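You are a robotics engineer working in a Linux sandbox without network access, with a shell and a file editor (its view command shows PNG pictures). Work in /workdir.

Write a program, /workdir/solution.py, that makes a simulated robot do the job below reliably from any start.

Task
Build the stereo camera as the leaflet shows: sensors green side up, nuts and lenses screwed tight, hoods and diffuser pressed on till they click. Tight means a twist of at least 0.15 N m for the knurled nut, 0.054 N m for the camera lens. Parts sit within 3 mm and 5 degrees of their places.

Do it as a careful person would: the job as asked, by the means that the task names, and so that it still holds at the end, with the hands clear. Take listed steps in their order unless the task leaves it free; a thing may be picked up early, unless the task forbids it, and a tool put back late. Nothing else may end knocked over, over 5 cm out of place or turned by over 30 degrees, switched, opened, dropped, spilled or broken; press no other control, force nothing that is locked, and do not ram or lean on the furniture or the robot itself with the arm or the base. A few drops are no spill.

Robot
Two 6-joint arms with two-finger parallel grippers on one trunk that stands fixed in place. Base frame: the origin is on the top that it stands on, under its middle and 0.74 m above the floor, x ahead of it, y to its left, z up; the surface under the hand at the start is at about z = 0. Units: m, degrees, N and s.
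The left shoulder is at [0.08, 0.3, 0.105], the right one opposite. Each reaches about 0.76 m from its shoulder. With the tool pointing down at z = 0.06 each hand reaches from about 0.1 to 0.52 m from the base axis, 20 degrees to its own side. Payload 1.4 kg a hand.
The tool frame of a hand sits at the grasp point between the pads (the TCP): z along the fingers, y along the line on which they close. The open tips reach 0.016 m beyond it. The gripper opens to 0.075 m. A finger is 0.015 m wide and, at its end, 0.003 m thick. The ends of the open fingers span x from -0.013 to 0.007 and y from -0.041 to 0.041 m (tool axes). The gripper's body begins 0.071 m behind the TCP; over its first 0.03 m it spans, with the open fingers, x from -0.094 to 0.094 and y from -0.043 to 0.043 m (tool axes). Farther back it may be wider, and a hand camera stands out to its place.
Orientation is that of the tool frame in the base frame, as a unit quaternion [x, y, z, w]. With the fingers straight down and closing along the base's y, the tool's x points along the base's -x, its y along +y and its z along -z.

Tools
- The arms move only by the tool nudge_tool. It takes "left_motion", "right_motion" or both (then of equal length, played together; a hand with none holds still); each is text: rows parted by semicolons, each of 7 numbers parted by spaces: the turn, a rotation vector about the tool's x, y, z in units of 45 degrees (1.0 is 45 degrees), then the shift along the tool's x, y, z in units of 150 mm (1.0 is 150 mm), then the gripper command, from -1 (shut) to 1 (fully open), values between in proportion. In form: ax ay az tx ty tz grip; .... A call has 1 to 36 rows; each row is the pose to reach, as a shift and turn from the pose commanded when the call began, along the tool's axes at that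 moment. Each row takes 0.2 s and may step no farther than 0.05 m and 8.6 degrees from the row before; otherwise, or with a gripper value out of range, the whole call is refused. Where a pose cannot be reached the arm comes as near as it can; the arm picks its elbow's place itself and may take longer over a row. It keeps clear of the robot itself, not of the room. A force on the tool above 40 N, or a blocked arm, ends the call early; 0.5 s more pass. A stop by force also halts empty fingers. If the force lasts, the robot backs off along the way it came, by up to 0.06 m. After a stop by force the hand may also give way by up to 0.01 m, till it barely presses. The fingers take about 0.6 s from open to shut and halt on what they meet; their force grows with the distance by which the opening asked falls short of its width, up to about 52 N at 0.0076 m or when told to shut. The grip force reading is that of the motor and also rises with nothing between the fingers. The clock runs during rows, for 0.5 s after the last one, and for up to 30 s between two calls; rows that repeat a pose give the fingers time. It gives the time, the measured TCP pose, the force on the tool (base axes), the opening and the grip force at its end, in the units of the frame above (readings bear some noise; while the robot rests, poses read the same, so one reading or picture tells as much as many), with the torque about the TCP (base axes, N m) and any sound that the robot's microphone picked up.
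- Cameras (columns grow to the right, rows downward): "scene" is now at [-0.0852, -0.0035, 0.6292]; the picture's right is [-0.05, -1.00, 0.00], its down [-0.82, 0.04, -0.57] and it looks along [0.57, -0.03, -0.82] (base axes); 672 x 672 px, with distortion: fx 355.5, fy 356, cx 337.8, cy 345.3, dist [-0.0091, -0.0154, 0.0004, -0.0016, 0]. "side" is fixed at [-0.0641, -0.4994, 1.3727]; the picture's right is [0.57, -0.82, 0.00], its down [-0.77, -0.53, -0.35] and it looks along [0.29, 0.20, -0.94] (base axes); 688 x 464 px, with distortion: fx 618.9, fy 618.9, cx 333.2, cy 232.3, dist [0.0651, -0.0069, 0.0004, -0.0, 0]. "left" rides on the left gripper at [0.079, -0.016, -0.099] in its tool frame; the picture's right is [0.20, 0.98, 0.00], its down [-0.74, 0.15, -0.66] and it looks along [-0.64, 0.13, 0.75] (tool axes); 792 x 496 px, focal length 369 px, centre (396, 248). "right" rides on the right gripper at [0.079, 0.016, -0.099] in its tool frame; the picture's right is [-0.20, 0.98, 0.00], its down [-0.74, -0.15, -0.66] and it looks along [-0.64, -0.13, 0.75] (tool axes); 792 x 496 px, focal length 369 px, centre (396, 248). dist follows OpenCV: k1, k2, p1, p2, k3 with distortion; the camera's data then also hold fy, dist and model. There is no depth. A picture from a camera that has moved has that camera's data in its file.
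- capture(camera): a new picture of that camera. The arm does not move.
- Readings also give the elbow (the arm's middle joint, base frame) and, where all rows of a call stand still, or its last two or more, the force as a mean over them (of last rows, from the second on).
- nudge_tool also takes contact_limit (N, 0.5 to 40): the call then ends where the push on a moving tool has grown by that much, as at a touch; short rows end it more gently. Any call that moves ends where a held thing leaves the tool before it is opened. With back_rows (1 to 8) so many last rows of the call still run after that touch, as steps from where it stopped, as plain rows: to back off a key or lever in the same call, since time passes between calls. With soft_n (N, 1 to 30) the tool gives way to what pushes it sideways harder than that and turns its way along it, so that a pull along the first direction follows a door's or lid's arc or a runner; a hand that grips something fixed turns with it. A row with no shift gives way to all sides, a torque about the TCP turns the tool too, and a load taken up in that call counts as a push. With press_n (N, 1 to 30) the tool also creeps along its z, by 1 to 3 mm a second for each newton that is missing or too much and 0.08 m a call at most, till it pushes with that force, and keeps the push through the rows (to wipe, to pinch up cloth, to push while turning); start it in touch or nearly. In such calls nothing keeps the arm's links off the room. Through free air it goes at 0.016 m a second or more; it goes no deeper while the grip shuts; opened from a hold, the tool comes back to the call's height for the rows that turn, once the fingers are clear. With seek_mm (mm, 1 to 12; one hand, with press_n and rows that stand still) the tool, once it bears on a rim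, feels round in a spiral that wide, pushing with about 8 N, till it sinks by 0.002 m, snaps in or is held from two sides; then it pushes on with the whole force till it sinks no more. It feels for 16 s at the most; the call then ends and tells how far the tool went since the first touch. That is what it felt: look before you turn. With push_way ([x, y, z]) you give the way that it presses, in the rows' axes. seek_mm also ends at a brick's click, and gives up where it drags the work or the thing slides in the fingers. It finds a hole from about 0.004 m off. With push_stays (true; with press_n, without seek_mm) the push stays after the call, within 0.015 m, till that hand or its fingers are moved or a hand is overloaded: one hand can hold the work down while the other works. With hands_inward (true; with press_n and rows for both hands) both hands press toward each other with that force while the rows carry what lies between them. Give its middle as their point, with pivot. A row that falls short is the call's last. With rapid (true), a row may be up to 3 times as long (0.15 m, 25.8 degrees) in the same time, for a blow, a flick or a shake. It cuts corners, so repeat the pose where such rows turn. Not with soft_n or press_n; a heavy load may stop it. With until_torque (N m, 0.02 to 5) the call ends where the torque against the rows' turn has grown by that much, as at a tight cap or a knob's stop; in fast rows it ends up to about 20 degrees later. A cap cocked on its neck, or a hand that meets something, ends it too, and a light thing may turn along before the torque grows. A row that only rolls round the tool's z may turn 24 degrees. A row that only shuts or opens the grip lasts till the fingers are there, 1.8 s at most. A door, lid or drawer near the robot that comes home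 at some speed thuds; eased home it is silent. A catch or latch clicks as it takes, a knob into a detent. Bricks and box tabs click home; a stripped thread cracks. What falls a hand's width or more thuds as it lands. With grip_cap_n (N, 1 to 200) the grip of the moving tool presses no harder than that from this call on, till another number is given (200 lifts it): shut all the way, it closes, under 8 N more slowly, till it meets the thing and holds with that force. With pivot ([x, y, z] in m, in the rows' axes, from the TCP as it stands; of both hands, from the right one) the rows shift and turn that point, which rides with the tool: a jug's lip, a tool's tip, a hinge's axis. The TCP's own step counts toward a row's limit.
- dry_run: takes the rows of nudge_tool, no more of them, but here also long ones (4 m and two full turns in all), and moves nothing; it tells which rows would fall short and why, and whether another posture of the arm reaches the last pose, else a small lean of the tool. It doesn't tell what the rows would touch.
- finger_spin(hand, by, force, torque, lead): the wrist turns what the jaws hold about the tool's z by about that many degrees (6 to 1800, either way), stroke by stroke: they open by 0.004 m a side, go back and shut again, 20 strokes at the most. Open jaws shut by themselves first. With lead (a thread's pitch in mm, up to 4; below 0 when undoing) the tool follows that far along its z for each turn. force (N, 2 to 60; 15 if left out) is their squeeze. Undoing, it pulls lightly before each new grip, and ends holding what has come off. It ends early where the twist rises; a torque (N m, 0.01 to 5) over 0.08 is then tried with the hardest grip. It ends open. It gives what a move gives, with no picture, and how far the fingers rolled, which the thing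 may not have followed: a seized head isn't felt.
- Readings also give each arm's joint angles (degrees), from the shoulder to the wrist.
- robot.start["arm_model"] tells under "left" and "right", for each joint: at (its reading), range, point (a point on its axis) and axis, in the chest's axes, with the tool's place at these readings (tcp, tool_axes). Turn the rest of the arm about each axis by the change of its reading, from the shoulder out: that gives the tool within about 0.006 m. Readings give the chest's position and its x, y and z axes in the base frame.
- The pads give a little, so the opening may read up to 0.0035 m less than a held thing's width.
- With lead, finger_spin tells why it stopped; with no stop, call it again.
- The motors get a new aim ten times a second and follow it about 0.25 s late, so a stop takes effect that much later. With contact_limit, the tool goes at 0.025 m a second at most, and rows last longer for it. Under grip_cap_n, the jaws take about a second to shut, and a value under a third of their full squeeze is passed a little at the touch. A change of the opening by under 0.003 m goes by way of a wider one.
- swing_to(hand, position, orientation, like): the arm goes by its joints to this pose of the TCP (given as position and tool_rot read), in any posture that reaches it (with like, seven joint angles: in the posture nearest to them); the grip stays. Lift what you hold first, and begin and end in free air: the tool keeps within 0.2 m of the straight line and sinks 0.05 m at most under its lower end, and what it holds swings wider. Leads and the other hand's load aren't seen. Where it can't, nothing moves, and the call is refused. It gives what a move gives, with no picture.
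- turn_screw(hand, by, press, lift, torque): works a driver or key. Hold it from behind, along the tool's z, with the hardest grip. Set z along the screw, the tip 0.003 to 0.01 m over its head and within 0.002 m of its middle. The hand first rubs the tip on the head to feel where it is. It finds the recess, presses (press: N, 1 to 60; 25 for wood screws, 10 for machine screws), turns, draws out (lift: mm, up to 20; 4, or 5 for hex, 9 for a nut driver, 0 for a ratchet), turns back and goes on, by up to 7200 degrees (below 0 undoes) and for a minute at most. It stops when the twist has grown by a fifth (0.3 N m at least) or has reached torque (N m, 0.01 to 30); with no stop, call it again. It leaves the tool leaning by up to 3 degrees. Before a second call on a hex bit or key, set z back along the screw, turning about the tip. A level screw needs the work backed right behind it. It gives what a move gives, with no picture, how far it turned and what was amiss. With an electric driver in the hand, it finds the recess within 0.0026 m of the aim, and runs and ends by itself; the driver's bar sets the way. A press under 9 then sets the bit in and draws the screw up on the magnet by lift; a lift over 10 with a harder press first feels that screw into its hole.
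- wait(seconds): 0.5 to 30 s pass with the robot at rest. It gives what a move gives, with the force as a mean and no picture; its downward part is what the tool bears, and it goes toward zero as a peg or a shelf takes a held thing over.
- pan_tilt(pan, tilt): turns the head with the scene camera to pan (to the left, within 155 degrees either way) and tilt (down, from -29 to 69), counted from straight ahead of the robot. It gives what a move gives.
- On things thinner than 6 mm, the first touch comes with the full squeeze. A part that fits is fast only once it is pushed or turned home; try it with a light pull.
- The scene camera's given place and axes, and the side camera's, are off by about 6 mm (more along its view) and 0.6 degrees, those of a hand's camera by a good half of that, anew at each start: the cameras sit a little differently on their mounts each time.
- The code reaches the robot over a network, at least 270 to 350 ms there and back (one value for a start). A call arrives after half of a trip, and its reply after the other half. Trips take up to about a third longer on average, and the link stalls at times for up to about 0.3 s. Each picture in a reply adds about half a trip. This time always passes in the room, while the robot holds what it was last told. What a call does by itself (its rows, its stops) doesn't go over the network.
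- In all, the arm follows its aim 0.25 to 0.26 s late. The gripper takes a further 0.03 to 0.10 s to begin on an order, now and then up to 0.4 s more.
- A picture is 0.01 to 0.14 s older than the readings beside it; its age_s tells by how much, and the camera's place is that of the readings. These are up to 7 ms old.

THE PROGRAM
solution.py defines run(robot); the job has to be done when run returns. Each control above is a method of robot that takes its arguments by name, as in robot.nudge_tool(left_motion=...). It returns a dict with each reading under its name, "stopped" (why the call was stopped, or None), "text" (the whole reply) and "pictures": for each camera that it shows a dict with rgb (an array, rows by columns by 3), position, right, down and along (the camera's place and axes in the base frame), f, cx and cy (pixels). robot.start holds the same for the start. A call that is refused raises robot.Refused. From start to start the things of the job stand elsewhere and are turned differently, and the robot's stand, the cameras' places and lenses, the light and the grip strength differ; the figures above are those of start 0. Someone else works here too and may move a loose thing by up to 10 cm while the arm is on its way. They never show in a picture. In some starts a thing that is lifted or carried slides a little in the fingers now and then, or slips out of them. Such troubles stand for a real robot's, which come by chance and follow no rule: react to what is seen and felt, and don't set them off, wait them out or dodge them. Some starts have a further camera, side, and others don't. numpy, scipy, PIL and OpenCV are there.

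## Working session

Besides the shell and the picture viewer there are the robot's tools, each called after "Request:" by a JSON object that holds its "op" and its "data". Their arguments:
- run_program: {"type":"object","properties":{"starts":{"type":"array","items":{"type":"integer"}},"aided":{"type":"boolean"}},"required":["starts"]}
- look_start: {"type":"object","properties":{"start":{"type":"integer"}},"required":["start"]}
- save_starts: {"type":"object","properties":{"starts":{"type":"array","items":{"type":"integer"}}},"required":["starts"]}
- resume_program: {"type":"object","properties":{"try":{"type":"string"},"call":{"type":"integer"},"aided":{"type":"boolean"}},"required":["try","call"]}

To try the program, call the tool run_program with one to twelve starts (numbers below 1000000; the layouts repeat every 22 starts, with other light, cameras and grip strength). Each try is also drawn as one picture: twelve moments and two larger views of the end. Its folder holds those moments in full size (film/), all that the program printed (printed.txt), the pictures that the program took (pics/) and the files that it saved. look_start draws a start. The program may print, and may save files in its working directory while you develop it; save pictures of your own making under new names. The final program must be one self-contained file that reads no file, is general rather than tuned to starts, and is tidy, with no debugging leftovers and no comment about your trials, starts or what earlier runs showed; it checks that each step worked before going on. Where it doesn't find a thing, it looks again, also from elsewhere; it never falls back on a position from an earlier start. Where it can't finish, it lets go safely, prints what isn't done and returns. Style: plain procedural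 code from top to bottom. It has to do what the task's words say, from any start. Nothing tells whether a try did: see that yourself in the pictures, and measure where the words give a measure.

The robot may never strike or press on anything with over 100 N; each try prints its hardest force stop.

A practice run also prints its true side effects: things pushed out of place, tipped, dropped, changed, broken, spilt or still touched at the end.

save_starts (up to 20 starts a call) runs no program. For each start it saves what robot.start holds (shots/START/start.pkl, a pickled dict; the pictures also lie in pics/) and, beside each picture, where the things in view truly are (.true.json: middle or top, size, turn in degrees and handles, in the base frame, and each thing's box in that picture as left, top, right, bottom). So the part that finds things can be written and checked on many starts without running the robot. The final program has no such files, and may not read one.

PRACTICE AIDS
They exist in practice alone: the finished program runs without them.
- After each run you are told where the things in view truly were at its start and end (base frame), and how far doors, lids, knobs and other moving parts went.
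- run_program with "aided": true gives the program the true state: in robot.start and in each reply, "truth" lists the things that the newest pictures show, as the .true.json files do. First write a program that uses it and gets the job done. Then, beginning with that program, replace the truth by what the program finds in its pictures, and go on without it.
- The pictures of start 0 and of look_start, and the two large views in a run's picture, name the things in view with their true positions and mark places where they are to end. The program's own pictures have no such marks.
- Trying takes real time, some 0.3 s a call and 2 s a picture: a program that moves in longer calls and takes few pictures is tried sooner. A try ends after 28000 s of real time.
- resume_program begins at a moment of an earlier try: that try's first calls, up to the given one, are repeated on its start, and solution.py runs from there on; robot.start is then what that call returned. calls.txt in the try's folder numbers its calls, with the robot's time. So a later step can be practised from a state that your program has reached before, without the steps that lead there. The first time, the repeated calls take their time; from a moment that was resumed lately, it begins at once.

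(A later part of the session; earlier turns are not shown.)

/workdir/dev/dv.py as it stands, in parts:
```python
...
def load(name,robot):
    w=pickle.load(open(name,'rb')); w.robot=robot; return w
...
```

```bash
cd /workdir; cat src/i_plan.py src/j_handle.py
```

```text
# ---------------------------------------------------------------- planning grips

PITCHES = DEG * np.array([0, 12, -12, 18, -18, 24, -24, 30, -30, 35, -35, 45, 50, 54, 57])
RIGHTING = (-40, -45, 57, 62)  # pitches of the grips that take a part lying on its side and can stand it up
MOVING = (90, -90, 110, -110, 72, -72, -130, 148)  # of those that can only lay a toppled part on its side
ROOM = 12.0  # how much wider than a part the fingers open
TIP_CORNERS = np.array([(6.4, 0, 15.1), (5, 0, TIP), (-6.6, 0, 12.8)])


def grip_at(point, tip, yaw, pitch):
    """The tool's pose with its pads on either side of a point (x, y), and its lowest corner at the height tip."""
    T = tool_down(0, 0, 0, yaw, pitch)
    return pose(*point - apply(T, (0, 0, 10))[:2], tip - apply(T, TIP_CORNERS)[:, 2].min()) @ T


def turns_of(kind):
    return [pose(yaw=yaw) for yaw in np.arange(0, 2 * np.pi - 0.01, kind.period or 15 * DEG)]


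def strain(space, arm, poses, hull):
    """How awkward it is for an arm to pass these poses; infinite if it cannot."""
    if any(slack(joints_for(arm.hand, T)) < -10 * DEG for T in poses):
        return np.inf
    joints = [joints_at(arm, T) for T in poses]
    least = min(slack(q) for q in joints)
    if least < 2 * DEG or any(intrusion(space, arm, q, hull, tight=True) > 0 for q in joints):
        return np.inf
    hand = apply(poses[0], hull.points)
    crowding = sum(np.mean(hand[:, 2] < map_at(heights, hand)) for heights in (space.wide, space.unknown))
    failures = sum(np.exp(-np.sum(np.divide(apart(poses[0], T), spread) ** 2))
                   for other, T in space.failed if other is arm for spread in ((40, 25 * DEG), (10, 3 * DEG)))
    limits = max(0, 1 - least / (14 * DEG)) + max(0, 1.5 - self_gap(space, arm, joints[0], hull) / 6)
    return limits + 0.1 * joints[0][5] ** 2 + 6 * crowding + 2.5 * failures


def way_in(T, top):
    """The tool's poses for taking or leaving a part at T: there, farther out, and just clear of the height top."""
    clear = np.clip((top + 8 - apply(T, TIP_CORNERS)[:, 2].min()) / max(-T[2, 2], 0.3), 8, 45)
    return [T @ pose(z=-distance) for distance in (0, clear / 2, clear)]


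def way_to(T, load):
    """way_in() for taking a part at T as load tells; the grip is raised a little where the table is in the way."""
    grip = T @ inverse(load.pose)
    tips = np.vstack([TIP_CORNERS + (0, side * (load.width + ROOM + 5) / 2, 0) for side in (-1, 1)])
    return way_in(raised(grip, np.clip(0.8 - apply(grip, tips)[:, 2].min(), 0, 7)), heights_spanned(load.kind, T)[1])


def seat_of(world, step, place):
    works = known(world, world.work_kind)
    if not works:
        raise Setback("the work is not in sight")
    return works[0].spot.pose @ pose(place, 0, step.home)


def best_seat(world, space, arm, step, place, load):
    """The least strain with which a part can be built in as it is held, and its turn on the work."""
    seat, turns, hull = seat_of(world, step, place), turns_of(step.kind), hull_of(arm, load.width + ROOM)
    strains = np.array([strain(space, arm, [raised(seat @ turned @ inverse(load.pose), z) for z in (1, step.lift + 9)],
                               hull) for turned in turns])
    if step.fix == "screw":
        strains += sum(0.25 * np.isinf(np.roll(strains, k)) for k in range(1, 9))
    return strains.min(), turns[strains.argmin()]


def grips(world, step, pitch, rest, off=0.0):
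    """Each arm with each way of holding a part that rests at a height. A flat hand has to grip it higher."""
    body = apply(grip_at(np.zeros(2), rest, 0, pitch), HAND_BODY)[:, 2].min()
    tip = max(step.tip, 0.8 - rest, min(4 - body, step.kind.shape[0].z1 - 8))
    return [(arm, Record(kind=step.kind, width=width,
                         pose=inverse(grip_at(off * about(2, yaw * DEG)[:2, 0], tip, yaw * DEG, pitch))))
            for arm in world.arms.values() for yaw, width in step.holds]


def odd_grips(world, step, pitches):
    """Each arm with each way of holding a toppled part: round its body at these pitches, or else by its ends."""
    kind, body = step.kind, max(step.kind.shape[:4], key=lambda e: e.z1 - e.z0)
    ends = pose(0, 0, kind.height / 2) @ twist((0, 0, 0, np.pi / 2, 0, 0))
    holds = [(ends, 0, kind.height)] * (pitches is MOVING)
    for (yaw, width), pitch in itertools.product(step.holds, pitches):
        height = max(body.z1 - 8, 0.7 * body.z1) if abs(pitch) < 70 else (body.z0 + body.z1) / 2
        holds.append((pose(0, 0, height, yaw * DEG), pitch * DEG, width))
    return [(arm, Record(kind=kind, width=width, pose=inverse(centre @ tool_down(0, 0, 0, 0, pitch) @ pose(z=-10))))
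            for arm in world.arms.values() for centre, pitch, width in holds]


def best_pick(space, arm, thing, load, cost, direct=False):
    """The least awkward of the plans for taking a thing so that it sits in the hand as load tells."""
    hull, plans = hull_of(arm, load.width + ROOM), []
    for turned in turns_of(thing.kind):
        poses = way_to(thing.spot.pose @ turned, load)
        distance, angle = apart(tool_pose(arm), poses[0])
        effort = strain(space, arm, poses, hull) if abs(poses[0][2, 1]) < 0.6 else np.inf
        effort += min(distance, 200) / 600 + angle / 4 + 8 * abs(poses[0][2, 1])
        plans.append(Record(thing=thing, arm=arm, load=load, turned=turned, poses=poses, direct=direct,
                            cost=cost + effort))
    return min(plans, key=lambda plan: plan.cost)


def plan_pick(world, step, place):
    """Chooses thing, arm and grip. Unless the plan is direct, the part has to be set down for the seater."""
    things = known(world, step.kind)
    things = list(filter(astray, things))[:1] or things[:sum(other is step for other, _ in world.to_do)]
    spaces = [obstacles(world, thing, idle=True) for thing in things]
    seater, plans = None, []
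    for pitch in PITCHES:
        leaning = max(pitch, -1.3 * pitch) / (12 * DEG)
        if seater and min(plan.cost for plan in plans) < leaning + 0.5:
            continue
        may_seat = abs(pitch) <= 24 * DEG or (seater is None and pitch <= 45 * DEG)
        for thing, space in zip(things, spaces):
            T = thing.spot.pose
            for arm, load in grips(world, step, pitch, T[2, 3] if T[2, 2] > 0.9 else 0):
                seat = best_seat(world, space, arm, step, place, load)[0] if may_seat else np.inf
                if seat + leaning < (seater.cost if seater else np.inf):
                    seater = Record(arm=arm, cost=seat + leaning)
                plans.append(best_pick(space, arm, thing, load, min(seat, 6) + leaning, direct=seat < 8))
    if things[0].spot.pose[2, 2] < 0.5:
        plans += [best_pick(spaces[0], arm, things[0], load, cost)
                  for pitches, cost in ((RIGHTING, 9), (MOVING, 16)) for arm, load in odd_grips(world, step, pitches)]
    elif min(plan.cost for plan in plans) > 7.5:
        for pitch, off in itertools.product(np.arange(-35, 58, 3) * DEG, step.leeway * np.array([0, -1, 1])):
            plans += [best_pick(space, arm, thing, load, 6 + abs(pitch) / (24 * DEG) + 0.5 * (off != 0))
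                      for thing, space in zip(things, spaces)
                      for arm, load in grips(world, step, pitch, thing.spot.pose[2, 3], off)]
    best = min(plans, key=lambda plan: plan.cost)
    if best.cost == np.inf:
        for thing in things:
            give_up(world, thing)
        raise Setback(f"the {step.kind.name} is out of reach")
    if seater is None:
        raise Setback(f"the {step.kind.name}'s place is out of reach")
    world.seater = seater.arm
    return best


def lie_for(load):
    """The attitude in which a held part can be set down: upright, or else on its side."""
    up = -load.pose[2, :3]
    if up[2] > 0.4:
        return pose()
    up = np.r_[up[:2], 0] / length(up[:2])
    lie = frame([UP, np.cross(up, UP), up], 0)
    return raised(lie, -heights_spanned(load.kind, lie)[0])


def resting_grip(arm, load, lie):
    """The tool's pose that holds a part on the table in the attitude lie, or so near it that it falls into it."""
    grip, points = lie @ inverse(load.pose), hull_of(arm, load.width + ROOM).points
    for lean in np.arange(0, 13, 2) * DEG:
        T = grip @ twist((0, 0, 0, 0, -lean * np.sign(grip[2, 0]), 0))
        T = raised(T, -heights_spanned(load.kind, T @ load.pose)[0])
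        if apply(T, points[points[:, 2] < -20])[:, 2].min() > 6:
            break
    return T


def can_right(world, space, kind, T):
    """Whether a part that lies on its side at T can be stood up."""
    thing = Record(kind=kind, spot=Record(pose=levelled(kind, T)))
    return any(best_pick(space, arm, thing, load, 0).cost < 3
               for arm, load in odd_grips(world, world.to_do[0][0], RIGHTING[::2]))


def plan_drop(world, space, arm, load, lie):
    """The tool's poses for setting a load down on bare table in the attitude lie, where it can be taken as needed."""
    bare = (world.heights == 0) & (world.table > 0) & (space.tight == 0)
    room = CELL * cv2.distanceTransform(np.uint8(bare), cv2.DIST_L2, 3)
    spots = map_points(room > min(load.kind.radius + 15, 0.9 * room.max()), 10)
    own, seaters = (length(spots - arm_base(one.hand)[:2]) for one in (arm, world.seater or arm))
    awkward = (np.abs(seaters - 330) / 80 + np.abs(own - 360) / 200 + length(spots - arm.reading[:2, 3]) / 300
               + np.maximum(120 - spots[:, 0], 0) / 50 - np.minimum(map_at(room, spots), 80) / 25)
    hull, top = hull_of(arm, load.width + ROOM), heights_spanned(load.kind, lie)[1]
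    grip, best = resting_grip(arm, load, lie), None
    for x, y in spots[np.argsort(awkward)[:450:3]]:
        places = [pose(x, y, 0, yaw) for yaw in np.arange(0, 360, 20) * DEG]
        ways = [way_in(raised(place @ grip, 2), top) for place in places]
        strains = [strain(space, arm, poses, hull) for poses in ways]
        for k in np.argsort(strains):
            if strains[k] < 3:
                best = best or ways[k]
                if lie[2, 2] > 0.9 or can_right(world, space, load.kind, places[k] @ lie):
                    return ways[k]
    return best


def plan_strokes(world, space, step, place):
    """The arm, its grip, and the yaws from which and to which it can best turn a part in its seat."""
    seat, notch, best = seat_of(world, step, place), 10 * DEG, None
    for pitch in PITCHES[PITCHES < 46 * DEG]:
        for arm, load in grips(world, step, pitch, step.home):
            hull = hull_of(arm, load.width + ROOM)
            poses = [seat @ pose(yaw=k * notch) @ inverse(load.pose) for k in range(36)]
            free = [strain(space, arm, [T, raised(T, 12)], hull) < 3 for T in poses]
            for first in np.flatnonzero(free):
                count = (free[first:] + free[:first] + [False]).index(False) - 1
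                worth = min(count, 18) - abs(pitch) / (4 * DEG) + (apart(tool_pose(arm), seat)[0] < 120)
                if count >= 3 and (best is None or worth > best.worth):
                    best = Record(arm=arm, load=load, worth=worth, start=(first + count) * notch, span=count * notch)
        if best and best.worth >= 15 - abs(pitch) / (4 * DEG):
            break
    if best is None:
        raise Setback(f"the {step.kind.name} is out of reach for turning")
    return best


# ---------------------------------------------------------------- taking and leaving parts

def go_over(world, arm, poses, opening=None, way=UP):
    """Brings the hand to free air over poses, the innermost first; returns the way down to the outermost."""
    world.aim = arm, poses[0]
    make_way(world, arm)
    space = obstacles(world)
    down = ladder(space, arm, poses[-1], hull_of(arm, opening or arm.opening, arm.load), way)[::-1]
    if not down:
        raise NoWay("the place is out of reach")
    travel(world, space, arm, joints_at(arm, down[0]), opening, then=down[::4] + poses[::-1])
    return down[::-2][::-1]


def confirm(world, arm, thing):
    """Looks at a part from close by; if it is gone, and no other one is in sight, looks whether it has toppled."""
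    view, place = look(world, arm), thing.spot.pose[:3, 3]
    observe(world, Record(**vars(view)), around=(place, 150))
    if thing.shot is not view.shot and any(thing is other for other in world.things):
        holds_up(world, view, thing)
    if not any(other.shot is view.shot for other in known(world, thing.kind)):
        find_stray(world, view, thing.kind, place)


def approach(world, step, place):
    """Goes to a part and looks, till a plan holds on the spot; returns that plan and the poses down to it."""
    plan = None
    for _ in range(6):
        for kind in (world.work_kind, step.kind):
            if not known(world, kind):
                look_for(world, kind)
        last, plan = plan, plan_pick(world, step, place)
        down = go_over(world, plan.arm, plan.poses, plan.load.width + ROOM, -plan.poses[0][:3, 2])
        if last and last.arm is plan.arm and last.thing is plan.thing:
            return plan, down
        confirm(world, plan.arm, plan.thing)
    raise Setback(f"no {step.kind.name} was where it seemed to be")


def take_up(world, arm, load, thing, T):
    """Grips a thing that lies at T as load tells, and lifts it. For a thin one, the fingertips touch down."""
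    kind, (grip, middle, clear) = load.kind, way_to(T, load)
    grip = raised(grip, -2.3 * (kind.height < 5))
    follow(world, arm, [clear], step=6)
    settle(world, arm, clear, within=1.5)
    follow(world, arm, [middle, grip @ pose(z=-4)], step=6)
    follow(world, arm, [grip], step=1.5)
    settle(world, arm, grip, within=1.0)
    set_opening(world, arm, 0, grip_cap_n=200)
    view, support = look(world, arm), 0
    if abs(arm.opening - load.width + 1.5) < 3.5:
        sigma = part_sigma(kind, 2, (5 if astray(thing) else 0.7) * DEG)
        T, support, _ = fit_shape(view, kind.shape, T, sigma, search=6)
    if support < 0.45:
        set_opening(world, arm, max(arm.opening, load.width) + ROOM)
        raise Setback(f"the fingers did not shut on the {kind.name} as they should")
    arm.load = Record(kind=kind, width=load.width, pose=inverse(view.tool) @ T, support=support, upside_down=False)
    forget(world, [thing] + [other for other in known(world, kind) if apart(other.spot.pose, T)[0] < 15])
    np.minimum(world.heights, kind.rest, out=world.heights, where=widened(heights_of([(kind.shape, T)]), 6) > 0)
    follow(world, arm, [raised(grip, 10)], step=4)
    upward = grip[2, 2] < -0.9 or map_at(heights_of(the_work(world)), T[:3, 3]) > 0
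    rise(world, obstacles(world), arm, UP if upward else -grip[:3, 2])


def pick(world, step, place):
    """Takes a part up, unless it has fallen into its seat; returns the plan by which it did."""
    plan, down = approach(world, step, place)
    arm, thing = plan.arm, plan.thing
    follow(world, arm, down, step=12)
    view = look(world, arm)
    T, support = refit(world, view, thing, 10)
    if support < 0.45:
        thing.trust -= 0.2
        if thing.trust < 0.6:
            find_stray(world, view, step.kind, T[:3, 3])
        raise Setback(f"the {step.kind.name} is not clear from close by")
    if (step.fix != "click" and apart(T, seat_of(world, step, place))[0] < 15 and in_seat(world, view, step, place, T)):
        forget(world, [thing])
        world.placed = True
    else:
        take_up(world, arm, plan.load, thing, T @ plan.turned)
    return plan


def let_go(world, arm, way=UP):
    """Opens the fingers and takes the hand out."""
    width, arm.load = arm.load.width, None
    set_opening(world, arm, width + ROOM)
    rise(world, obstacles(world), arm, way)


def find_load(arm, view):
    """Measures how the part sits in the fingers; it may have slid."""
    load, T = arm.load, view.tool @ arm.load.pose
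    best = fit_shape(view, load.kind.shape, T, part_sigma(load.kind, 1, DEG), search=6)
    if best[1] < 0.85 * load.support:
        fits = [fit_shape(view, load.kind.shape, T, part_sigma(load.kind, 0.5, 0.5 * DEG))]
        for slide, tilt in itertools.product((0, 4, 8, 12), (0, -8, 8, -18, 18)):
            slid = pose(z=-slide) @ view.tool @ twist((0, 0, 0, 0, tilt * DEG, 0)) @ load.pose
            fits.append(fit_shape(view, load.kind.shape, slid, part_sigma(load.kind, 3, 4 * DEG), search=10))
        for fit in fits:
            best = fit if fit[1] > best[1] + 0.03 else best
    if best[1] < 0.6 * load.support:
        return T
    load.pose = inverse(view.tool) @ best[0]
    return best[0]


def set_down(world, arm):
    """Sets the held part down on the table."""
    for _ in range(3):
        held, lie = arm.load.pose, lie_for(arm.load)
        poses = plan_drop(world, obstacles(world), arm, arm.load, lie)
        if poses is None:
            raise Setback("there is no room to set the part down")
        down = go_over(world, arm, [poses[0], raised(poses[0], 10)])
        find_load(arm, look(world, arm))
        if np.less(apart(held, arm.load.pose), (2.5, 5 * DEG)).all():
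            break
    follow(world, arm, down, step=10)
    follow(world, arm, [raised(poses[0], 2), raised(poses[0], -4)], step=2)
    T = tool_pose(arm) @ arm.load.pose @ inverse(lie)
    T = pose(*T[:2, 3], 0, yaw_of(T)) @ lie
    if arm.load.upside_down:
        T = T @ twist((0, 0, arm.load.kind.height, np.pi, 0, 0))
    world.things.append(Record(kind=arm.load.kind, spot=Record(pose=T), trust=1.0, shot=None))
    let_go(world, arm, -poses[0][:3, 2])
```

```bash
cd /workdir; tail -60 runs/042_start308/calls.txt | cut -c1-220; ls runs/042_start308/pics | tail -30
```

```text
704 1277.6 s nudge_tool
705 1279.0 s nudge_tool
706 1280.4 s nudge_tool
707 1281.8 s nudge_tool
708 1283.2 s nudge_tool
709 1284.6 s nudge_tool
710 1286.0 s nudge_tool
711 1287.2 s nudge_tool
712 1287.5 s capture
713 1290.5 s nudge_tool
714 1291.5 s swing_to
715 1291.8 s dry_run
716 1294.8 s nudge_tool
717 1295.1 s capture
718 1296.5 s dry_run
719 1297.7 s nudge_tool
720 1299.5 s nudge_tool
721 1299.8 s capture
722 1301.0 s nudge_tool
723 1302.4 s nudge_tool
724 1303.8 s nudge_tool
725 1305.2 s nudge_tool
726 1306.6 s nudge_tool
727 1307.8 s nudge_tool
728 1308.1 s capture
729 1309.7 s nudge_tool
730 1310.8 s nudge_tool
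731 1311.3 s dry_run
732 1314.1 s nudge_tool
733 1315.5 s nudge_tool
734 1316.6 s nudge_tool
735 1317.6 s swing_to
736 1319.0 s nudge_tool
737 1319.3 s dry_run
738 1323.9 s nudge_tool
739 1324.2 s capture
740 1326.5 s dry_run
741 1331.5 s nudge_tool
742 1331.8 s capture
743 1334.2 s nudge_tool
744 1334.5 s dry_run
745 1335.9 s nudge_tool
746 1336.2 s capture
747 1338.1 s dry_run
748 1339.6 s nudge_tool
749 1341.2 s nudge_tool
750 1341.5 s capture
751 1343.0 s nudge_tool
752 1344.9 s nudge_tool
753 1346.3 s nudge_tool
754 1347.7 s nudge_tool
755 1349.1 s nudge_tool
756 1350.3 s nudge_tool
757 1350.6 s capture
758 1352.2 s nudge_tool
759 1353.2 s nudge_tool
760 1383.5 s dry_run
761 1391.5 s nudge_tool
762 1395.1 s nudge_tool
763 1397.0 s pan_tilt
720_right.json
720_right.png
726_right.json
726_right.png
732_right.json
732_right.png
738_right.json
738_right.png
744_right.json
744_right.png
752_right.json
752_right.png
765_right.json
765_right.png
770_right.json
770_right.png
774_right.json
774_right.png
781_right.json
781_right.png
792_right.json
792_right.png
795_right.json
795_right.png
800_right.json
800_right.png
804_right.json
804_right.png
811_right.json
811_right.png
```

View /workdir/runs/042_start308/film.png

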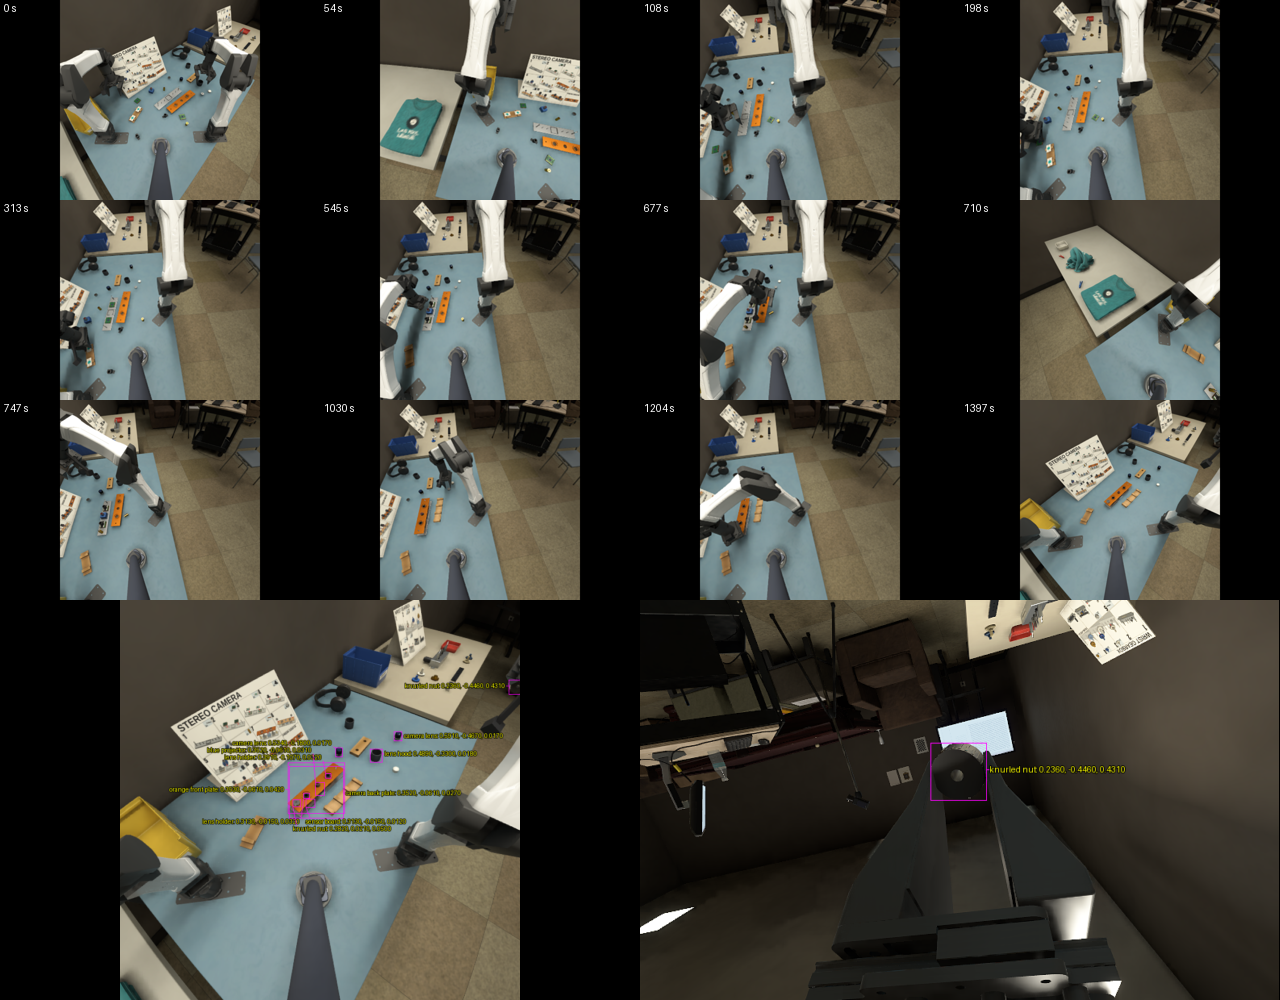

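```bash
cd /workdir; python - <<'E'
import cv2, numpy as np, json
names=[752,765,770,774,781,792,795,800,804,811]
names=[744]+names+[811]
ims=[]
for n in names:
    im=cv2.imread(f'runs/042_start308/pics/{n}_right.png')
    j=json.load(open(f'runs/042_start308/pics/{n}_right.json'))
    print(n, {k:(np.round(v,3).tolist() if k in('position','along') else None) for k,v in j.items() if k in ('position','along')})
    im=cv2.resize(im,(495,310)); cv2.putText(im,str(n),(5,20),0,0.7,(0,255,255),2); ims.append(im)
cv2.imwrite('view/c.png',np.vstack([np.hstack(ims[i:i+3]) for i in range(0,12,3)]))
E
```

```text
744 {'position': [0.36, -0.013, 0.164], 'along': [-0.594, 0.293, -0.749]}
752 {'position': [0.36, -0.011, 0.163], 'along': [-0.593, 0.295, -0.749]}
765 {'position': [0.249, -0.05, 0.166], 'along': [0.315, 0.568, -0.76]}
770 {'position': [0.455, -0.167, 0.139], 'along': [0.733, 0.527, -0.43]}
774 {'position': [0.469, -0.157, 0.099], 'along': [0.731, 0.531, -0.429]}
781 {'position': [0.473, -0.15, 0.082], 'along': [0.731, 0.533, -0.427]}
792 {'position': [0.5, -0.134, 0.201], 'along': [-0.276, 0.357, -0.893]}
795 {'position': [0.36, -0.133, 0.172], 'along': [0.847, 0.211, -0.488]}
800 {'position': [0.368, -0.118, 0.124], 'along': [0.94, 0.108, -0.325]}
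804 {'position': [0.38, -0.093, 0.088], 'along': [0.957, -0.03, -0.288]}
811 {'position': [0.408, -0.099, 0.073], 'along': [0.92, 0.017, -0.391]}
811 {'position': [0.408, -0.099, 0.073], 'along': [0.92, 0.017, -0.391]}
```

View /workdir/view/c.png

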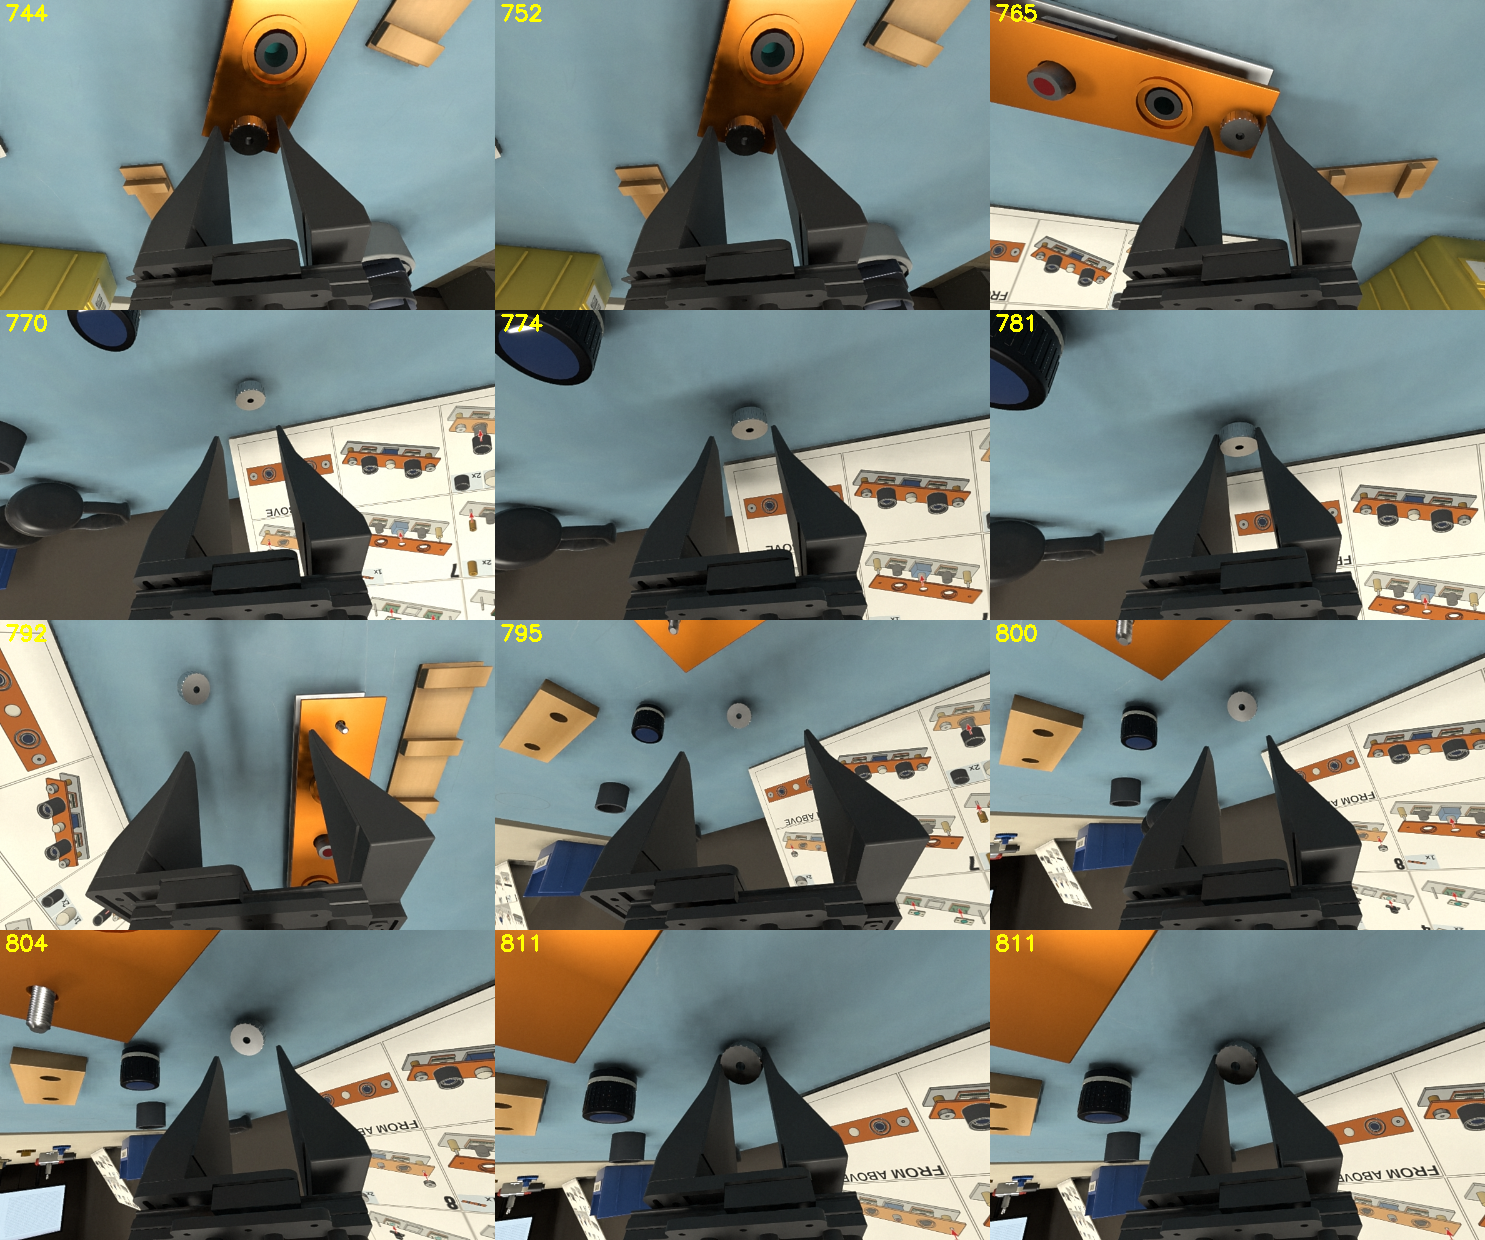

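```bash
cd /workdir; cat src/g_space.py src/d_motion.py
```

```text
# ---------------------------------------------------------------- room to move

CRUISE = 60.0  # an empty hand keeps this far from the table
CARRY = 20.0  # a part is carried this low, where nothing is in its way
LEVELS = (130, 100, 80, 60, 45, 30, 20, 10, 0)
TALL = 160.0  # the height assumed where no picture tells
OUTWARD = (40, 20, 0, -20, 60, 80)  # bearings for a parked arm, in degrees


def finger_cloud():
    """Points on the +y finger and its carriage, counted from its pad."""
    points = []
    for z in (TIP, 12.8, 6, 0, -6, -12.6, -20, -28, -35, -50, -71):
        back = np.interp(-z, (-TIP, -12.8, 35, 50), (0, -6.6, -49, -94))
        thickness = np.interp(-z, (-TIP, 12.6, 50), (2.7, 7.5, 27))
        points += [(x, y, z) for x in np.linspace(back, 6.4, 3 + int(-back / 11)) for y in (0, thickness)]
    return np.array(points)


FINGER_CLOUD = finger_cloud()
HAND_BODY = np.mgrid[-94:6:4j, -43:43:3j, -95:-71:2j].reshape(3, -1).T
HAND_CAMERA = np.mgrid[-12:12:3j, -12:12:3j, -22:0:2j].reshape(3, -1).T


def hull_of(arm, opening, load=None):
    """Points on a hand and on what it holds, and the balls that are to be kept off the robot, in the tool's frame."""
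    points = [(FINGER_CLOUD + (0, opening / 2, 0)) * (1, side, 1) for side in (-1, 1)]
    held = apply(load.pose, outline(load.kind.shape, np.array([1e3, 0, 1e3]), 14)[:, :3]) if load else np.zeros((0, 3))
    return Record(points=np.vstack([*points, HAND_BODY, apply(arm.mount, HAND_CAMERA), held]),
                  balls=np.vstack([hand_balls(arm.hand, opening), np.c_[held, np.zeros(len(held))][::3]]))


def new_map(value=0.0):
    return np.full(MAP_SIZE[::-1], value, np.float32)


def map_at(image, points):
    column, row = np.clip(np.round(to_cells(points)).astype(int), 0, np.array(MAP_SIZE) - 1).T
    return image[row, column]


def map_points(mask, step=1):
    return np.argwhere(mask[::step, ::step])[:, ::-1] * step * CELL + MAP_CORNER


def widened(image, margin):
    return cv2.dilate(image, cv2.getStructuringElement(cv2.MORPH_ELLIPSE, (2 * int(margin / CELL) + 1,) * 2))


def without_slivers(image, width):
    return cv2.morphologyEx(np.float32(image), cv2.MORPH_OPEN, np.ones((int(width / CELL) | 1,) * 2))


def carve(world, view):
    """Lowers the map of heights to the lines along which a view shows bare table, a wooden rest or a flat part."""
    bare, wood = (np.uint8(likeness(view.tones, colour) * ~view.covered > 0.5) for colour in ("table", "wood"))
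    low = cv2.morphologyEx(bare | np.uint8(without_slivers(wood, 6)), cv2.MORPH_CLOSE, np.ones((3, 3)))
    bare = cv2.erode(bare, np.ones((2, 2)))
    for thing in world.things:
        if thing.kind.height < 10:
            fill_solid(view, low, apply(thing.spot.pose, corners_of(thing.kind.shape[0], 2)))
    for z in LEVELS:
        if z < view.pose[2, 3] - 40:
            clear = from_above(view, low * ~view.covered if z >= 30 else bare, z) > 0.5
            np.minimum(world.heights, z, out=world.heights, where=clear)


def map_room(world, views):
    """Finds the table top, and the planes that bound the wall and the leaflet before it."""
    patches = np.uint8(without_slivers(world.heights == 0, 30))
    _, labels, stats, _ = cv2.connectedComponentsWithStats(patches)
    largest = labels == 1 + stats[1:, cv2.CC_STAT_AREA].argmax()
    corners = cv2.boxPoints(cv2.minAreaRect(np.float32(map_points(largest))))
    world.table = new_map()
    fill_hull(world.table, to_cells(corners), 1)
    wall = find_wall(views, corners)
    world.leaflet = find_leaflet(views, wall)
    faces = [(-0.866, 0, 0.5, 0), (0.99, 0, 0.139, -183), (0, 1, 0, -210), (0, -1, 0, -210), (0, 0, 1, -257)]
    world.solids = [faces @ inverse(world.leaflet), [(-1, 0, 0, 10)] @ inverse(wall)]


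def heights_of(placed):
    """A map of the heights of shapes, each given with its pose."""
    heights = new_map()
    solids = [apply(T, corners_of(e)) for shape, T in placed for e in shape if e.z1 > e.z0]
    for corners in sorted(solids, key=lambda corners: corners[:, 2].max()):
        fill_hull(heights, to_cells(corners), corners[:, 2].max())
    return heights


def obstacles(world, without=None, idle=False):
    """What is in the way: height maps with a tight and a wide margin, and a map of unknown things.

    With idle, each arm reckons with the other one as parked.
    """
    feet = [(ARM_FEET + [rod(0, 0, 0, 20, 60, ANY)], pose())]
    things = [(thing.kind.shape, thing.spot.pose) for thing in world.things]
    explained = heights_of(feet + things + [([rod(60, y, 0, 1, 62, ANY) for y in (-300, 300)], pose())])
    fill_hull(explained, to_cells(apply(world.leaflet, LEAFLET)), 1)
    unknown = without_slivers(world.heights * world.table * (widened(explained, 6) == 0), 6)
    solid = heights_of(feet + [placed for placed, thing in zip(things, world.things) if thing is not without])
    postures = [arm.rest if idle else joints_for(arm.hand, arm.reading) for arm in world.arms.values()]
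    others = [np.vstack([KEEP_OUT, robot_balls(hand, q, OPEN_HAND)]) for hand, q in zip(world.arms, postures)]
    return Record(tight=widened(np.maximum(solid, without_slivers(unknown * (unknown > 45), 14)), 2),
                  wide=widened(np.maximum(solid, unknown), 14), unknown=unknown,
                  solids=world.solids, others=dict(zip(world.arms, others[::-1])), failed=world.failed)


def in_room(arm, q, hull):
    """Balls (x, y, z, radius) round an arm and its hand at these readings, from the middle of the upper arm on."""
    points = apply(true_chain(arm, q, gravity_load(arm.hand, q))[0], hull.points)
    return np.vstack([arm_balls(arm.hand, q)[3:], np.c_[points, np.zeros(len(points))]])


def lack_of_height(space, arm, balls):
    """How far each of these balls must rise to travel safely."""
    floor = CARRY if arm.load else CRUISE
    return np.maximum(map_at(space.wide, balls) + 18, floor) - balls[:, 2] + balls[:, 3]


def depths_in(space, arm, balls, tight=False):
    """How deep each of these balls reaches into the room's things, with a tight or a wide margin round them."""
    depths = [(5 if tight else 18) + balls[:, 3] - (balls[:, :3] @ faces[:, :3].T + faces[:, 3]).max(1)
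              for faces in space.solids]
    if tight:
        return np.max([*depths, map_at(space.tight, balls) - 0.5 - balls[:, 2] + balls[:, 3]], axis=0)
    return np.max([*depths, lack_of_height(space, arm, balls)], axis=0)


def self_gap(space, arm, q, hull):
    """How much nearer to itself the robot lets the arm come than it is at these readings."""
    balls = robot_balls(arm.hand, q, hull.balls)
    return min((length(some[:, None, :3] - others[:, :3]) - some[:, 3:] - others[:, 3]).min()
               for some, others in ((balls[4:], space.others[arm.hand]), (balls[-len(hull.balls):], balls[:7])))


def intrusion(space, arm, q, hull, tight=False):
    """How deep the arm at these readings reaches into anything."""
    return max(depths_in(space, arm, in_room(arm, q, hull), tight).max(),
               (-2 if tight else 10) - self_gap(space, arm, q, hull))


def ladder(space, arm, T, hull, way=UP):
    """Poses from T out till the hand is above everything: along a way where that is free, and else straight up."""
    def rung(T):
        U = within_reach(arm, T)
        return None if U is None else Record(aim=T, pose=U, balls=in_room(arm, joints_at(arm, U), hull)[7:])

    rungs, last = [], rung(T)
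    while last and len(rungs) < 40:
        rungs.append(last)
        if lack_of_height(space, arm, last.balls).max() <= 0:
            break
        bearable, last = np.maximum(depths_in(space, arm, last.balls), 0), rung(pose(*5 * way) @ last.aim)
        if way[2] < 0.999 and (last is None or (depths_in(space, arm, last.balls) > bearable).any()):
            last = rung(raised(rungs[-1].aim, 5)) or last
    return [one.pose for one in rungs]


def rise(world, space, arm, way=UP):
    """Lifts the hand till it is above everything."""
    poses = ladder(space, arm, true_pose(arm, arm.command), hull_of(arm, arm.opening, arm.load), way)
    if len(poses) > 1:
        follow(world, arm, poses[:0:-2][::-1])


def by_joints(hand, stations, step):
    """Joint angles from station to station, by which the tool moves about step at a time."""
    out = [stations[0]]
    for a, b in zip(stations, stations[1:]):
        fine = [chain(hand, q)[0] for q in np.linspace(a, b, 9)]
        distance, turned = np.max([apart(A, B) for A, B in zip(fine, fine[1:])], axis=0) * 8
        out += list(np.linspace(a, b, 2 + int(max(distance / step, turned / (7 * DEG))))[1:])
    return out


def low_routes(space, arm, start, goal, hull):
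    """Ways on which a held part keeps close over what lies under it, the lowest and shortest first."""
    middle, choices = chain(arm.hand, (start + goal) / 2)[0], []
    aside = min(70, 0.3 * apart(chain(arm.hand, start)[0], chain(arm.hand, goal)[0])[0])
    for x, y in np.mgrid[-2:3, -2:3].reshape(2, -1).T * aside if aside > 20 else [(0, 0)]:
        via = joints_for(arm.hand, pose(x, y) @ middle)
        if slack(via) > 0:
            way = by_joints(arm.hand, [start, via, goal], 18)
            lacks = np.array([lack_of_height(space, arm, in_room(arm, q, hull)[7:]).max() for q in way])
            apart_by = np.abs(np.subtract.outer(*[range(len(way))] * 2))
            lacks = (lacks - 15 * np.maximum(apart_by - 1, 0)).max(1)
            poses = [raised(chain(arm.hand, q)[0], lack + 1) for q, lack in zip(way, lacks)]
            choices.append((sum(T[2, 3] for T in poses), poses))
    for _, poses in sorted(choices, key=lambda choice: choice[0])[:8]:
        yield [joints_for(arm.hand, T) for T in poses] + [goal]


def high_routes(hand, start, goal):
    """Ways between two sets of joint angles, the shortest detours first."""
    def drawn_in(q, share, roll):
        return np.r_[q[:5] + share * np.r_[0, DEG * np.array([-20, 20, -8, 0]) - q[1:5]], roll]

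    detours = [[]] + [[q - (0, lift * DEG, 0, 0, 0, 0) for q in (start, goal)] for lift in (3, 7, 14)]
    detours += [[drawn_in(start, share, first), drawn_in(goal, share, second)]
                for share in (0.3, 0.6, 1.0) for first, second in ((start[5], goal[5]), (0, 0))]
    random = np.random.default_rng(0)
    detours += [[drawn_in(q, random.uniform(0, 1), random.uniform(-1.6, 1.6)) + random.normal(0, 12 * DEG, 6)
                 for q in (start, goal)] for _ in range(40)]
    for stations in detours:
        yield by_joints(hand, [start, *stations, goal], 34)


def routes(space, arm, goal, hull):
    """Free ways to the goal's joint angles. Next to its ends, a way may be as narrow as they are."""
    start, narrow = joints_for(arm.hand, arm.command), []
    ends = np.maximum([intrusion(space, arm, q, hull) for q in (start, goal)], 0)
    for ways in (low_routes(space, arm, start, goal, hull) if arm.load else [], high_routes(arm.hand, start, goal)):
        for way in ways:
            if min(slack(q) for q in way) < min(0, slack(start)):
                continue
            places = np.array([chain(arm.hand, q)[0][:3, 3] for q in way])
            allowed = 2 + (ends * (length(places[:, None] - places[[0, -1]]) < 80)).max(1)
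            depths = np.array([intrusion(space, arm, q, hull) for q in way])
            if (depths <= allowed).all():
                yield way
            elif (depths <= allowed + 10).all():
                narrow.append((np.maximum(depths - allowed, 0).sum(), way))
    yield from (way for _, way in sorted(narrow, key=lambda choice: choice[0])[:4])


def travel(world, space, arm, goal, opening=None, then=()):
    """Takes the hand up and over to the goal's joint angles, if the robot also admits the poses to follow then."""
    rise(world, space, arm)
    if not arm.aim_is_exact:
        take_aim(world, arm, arm.command)
    if opening and abs(opening - arm.opening) > 2:
        set_opening(world, arm, opening)
    after = [reading_for(arm, T) for T in then]
    for way in routes(space, arm, goal, hull_of(arm, arm.opening, arm.load)):
        commands = [chain(arm.hand, q)[0] for q in way]
        admitted = admits(world, arm, commands + after)
        if admitted == len(commands + after):
            play_through(world, arm, commands, opening=opening)
            return
        if admitted >= len(commands) - 1:
            break
    raise NoWay("no free way was found")


def park(world, arm, bearings=OUTWARD, lean=-18):
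    """Raises an arm out of the way, turned outward as far as there is room."""
    space, hull = obstacles(world), hull_of(arm, 75)
    postures = [DEG * np.array([SIDE[arm.hand] * bearing, lean, -44 - 0.45 * lean, -8, 0, 0]) for bearing in bearings]
    arm.rest = min(postures, key=lambda q: max(0, intrusion(space, arm, q, hull)))
    if np.abs(joints_for(arm.hand, arm.command) - arm.rest).max() > 3 * DEG:
        travel(world, space, arm, arm.rest)


# ---------------------------------------------------------------- moving

def note(world, reply):
    """Keeps the readings of a reply."""
    for hand, arm in world.arms.items():
        arm.reading = frame(Rotation.from_quat(reply[hand + "_tool_rot"]).as_matrix(),
                            1000 * np.array(reply[hand + "_position"]))
        arm.joints = list(reply[hand + "_joint angles"])
        arm.opening = 1000 * reply[hand + "_opening"]
        arm.torque = np.array(reply[hand + "_wrist_torque"])
    if "snap" in str(reply.get("heard")):
        world.clicked = any(step.fix == "click" for step, _ in world.to_do[:1])
    return reply


def tool_pose(arm):
    return true_pose(arm, arm.reading)


def straight(A, B, step=40.0, angle=7.5 * DEG):
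    """Poses on the straight way from A to B, without A."""
    distance, turned = apart(A, B)
    count = max(1, int(np.ceil(max(distance / step, turned / angle))))
    rotation = untwist(inverse(A) @ B)[3:]
    return [frame(A[:3, :3] @ turn(rotation * t), A[:3, 3] + t * (B[:3, 3] - A[:3, 3]))
            for t in np.arange(1, count + 1) / count]


def motion(arm, commands):
    """The robot's rows for commanded poses."""
    rows, last = [], np.zeros(3)
    for T in commands:
        shift, rotation = np.split(untwist(inverse(arm.command) @ T), 2)
        last = rotation if length(rotation - last) < np.pi else rotation * (1 - 2 * np.pi / length(rotation))
        rows.append(" ".join(f"{v:.6f}" for v in (*last / (45 * DEG), *shift / 150, arm.grip)))
    return {arm.hand + "_motion": "; ".join(rows)}


def admits(world, arm, commands):
    """How many of these poses the robot says that it can pass without meeting itself."""
    some = np.unique(np.linspace(len(commands) - 1, 0, 36).round().astype(int))
    text = world.robot.dry_run(**motion(arm, [commands[k] for k in some]))["text"]
    meeting = re.search(r"row (\d+): the arm would meet", text)
    return some[int(meeting[1]) - 1] if meeting else len(commands)


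def play(world, arm, commands, opening=None, step=40.0, **options):
    """Moves the tool through commanded poses, by at most step a row. False if it was stopped."""
    if opening is not None:
        arm.grip = np.clip(opening / 37.5 - 1, -1, 1)
    angle = (22 if options.get("rapid") else 8) * DEG
    poses = [T for A, B in zip([arm.command, *commands], commands) for T in straight(A, B, step, angle)]
    for first in range(0, len(poses), 36):
        reply = note(world, world.robot.nudge_tool(**motion(arm, poses[first:first + 36]), **options))
        arm.command, fell_short = poses[first:first + 36][-1], any("out of reach" in key for key in reply)
        if reply["stopped"]:
            for either in world.arms.values():
                either.command, either.aim_is_exact = either.reading, False
        elif fell_short:
            take_aim(world, arm, arm.reading)
        if arm.load and (arm.opening < arm.load.width - 6 or "left the tool" in str(reply["stopped"])):
            world.lost, arm.load = Record(kind=arm.load.kind, pose=tool_pose(arm) @ arm.load.pose), None
            play(world, arm, [arm.command] * 3)
            raise Setback("the part left the fingers")
        if reply["stopped"] or fell_short:
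            return False
    return True


def play_through(world, arm, commands, **options):
    if not play(world, arm, commands, **options):
        raise Setback("the arm was stopped on its way")


def follow(world, arm, poses, **options):
    """Moves the tool through true poses."""
    play_through(world, arm, [reading_for(arm, T) for T in poses], **options)


def settle(world, arm, goal, within=0.6, tries=3):
    """Shakes off the joints' friction till the fingertips stand over where they do at the goal."""
    command, wanted = arm.command, reading_for(arm, goal)
    for attempt in range(tries):
        if length((apply(arm.reading, (0, 0, TIP)) - apply(wanted, (0, 0, TIP)))[:2]) < within:
            break
        lack = untwist(inverse(arm.reading) @ wanted) * (1 + 0.4 * attempt)
        beyond = [command @ twist(share * lack) for share in (1, 0.7, 0.4)]
        beyond = [T for T in beyond if slack(joints_for(arm.hand, T)) > -DEG]
        play_through(world, arm, beyond[:1] * 2 + [command])


def set_opening(world, arm, opening, **options):
    play(world, arm, [arm.command], opening, **options)


def take_aim(world, arm, T):
    """Makes T, which lies close by, the commanded pose. After a stop, readings tell that pose only roughly."""
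    arm.command, arm.aim_is_exact = T, True
    note(world, world.robot.swing_to(hand=arm.hand, position=list(T[:3, 3] / 1000), like=arm.joints,
                                     orientation=list(Rotation.from_matrix(T[:3, :3]).as_quat())))


def leaned(hand, T, angle):
    """T leaned forward about the TCP, away from the arm's base."""
    out = (T[:3, 3] - T[:3, :3] @ WRIST_TO_TCP - arm_base(hand))[:2]
    return frame(turn(angle * np.r_[out[1], -out[0], 0] / length(out)) @ T[:3, :3], T[:3, 3])


def within_reach(arm, T):
    """T, leaned forward as little as lets the arm get there; None if that does not help."""
    for angle in np.arange(0, 36, 3) * DEG:
        if slack(joints_at(arm, leaned(arm.hand, T, angle))) > 0:
            return leaned(arm.hand, T, angle)
    return None
```

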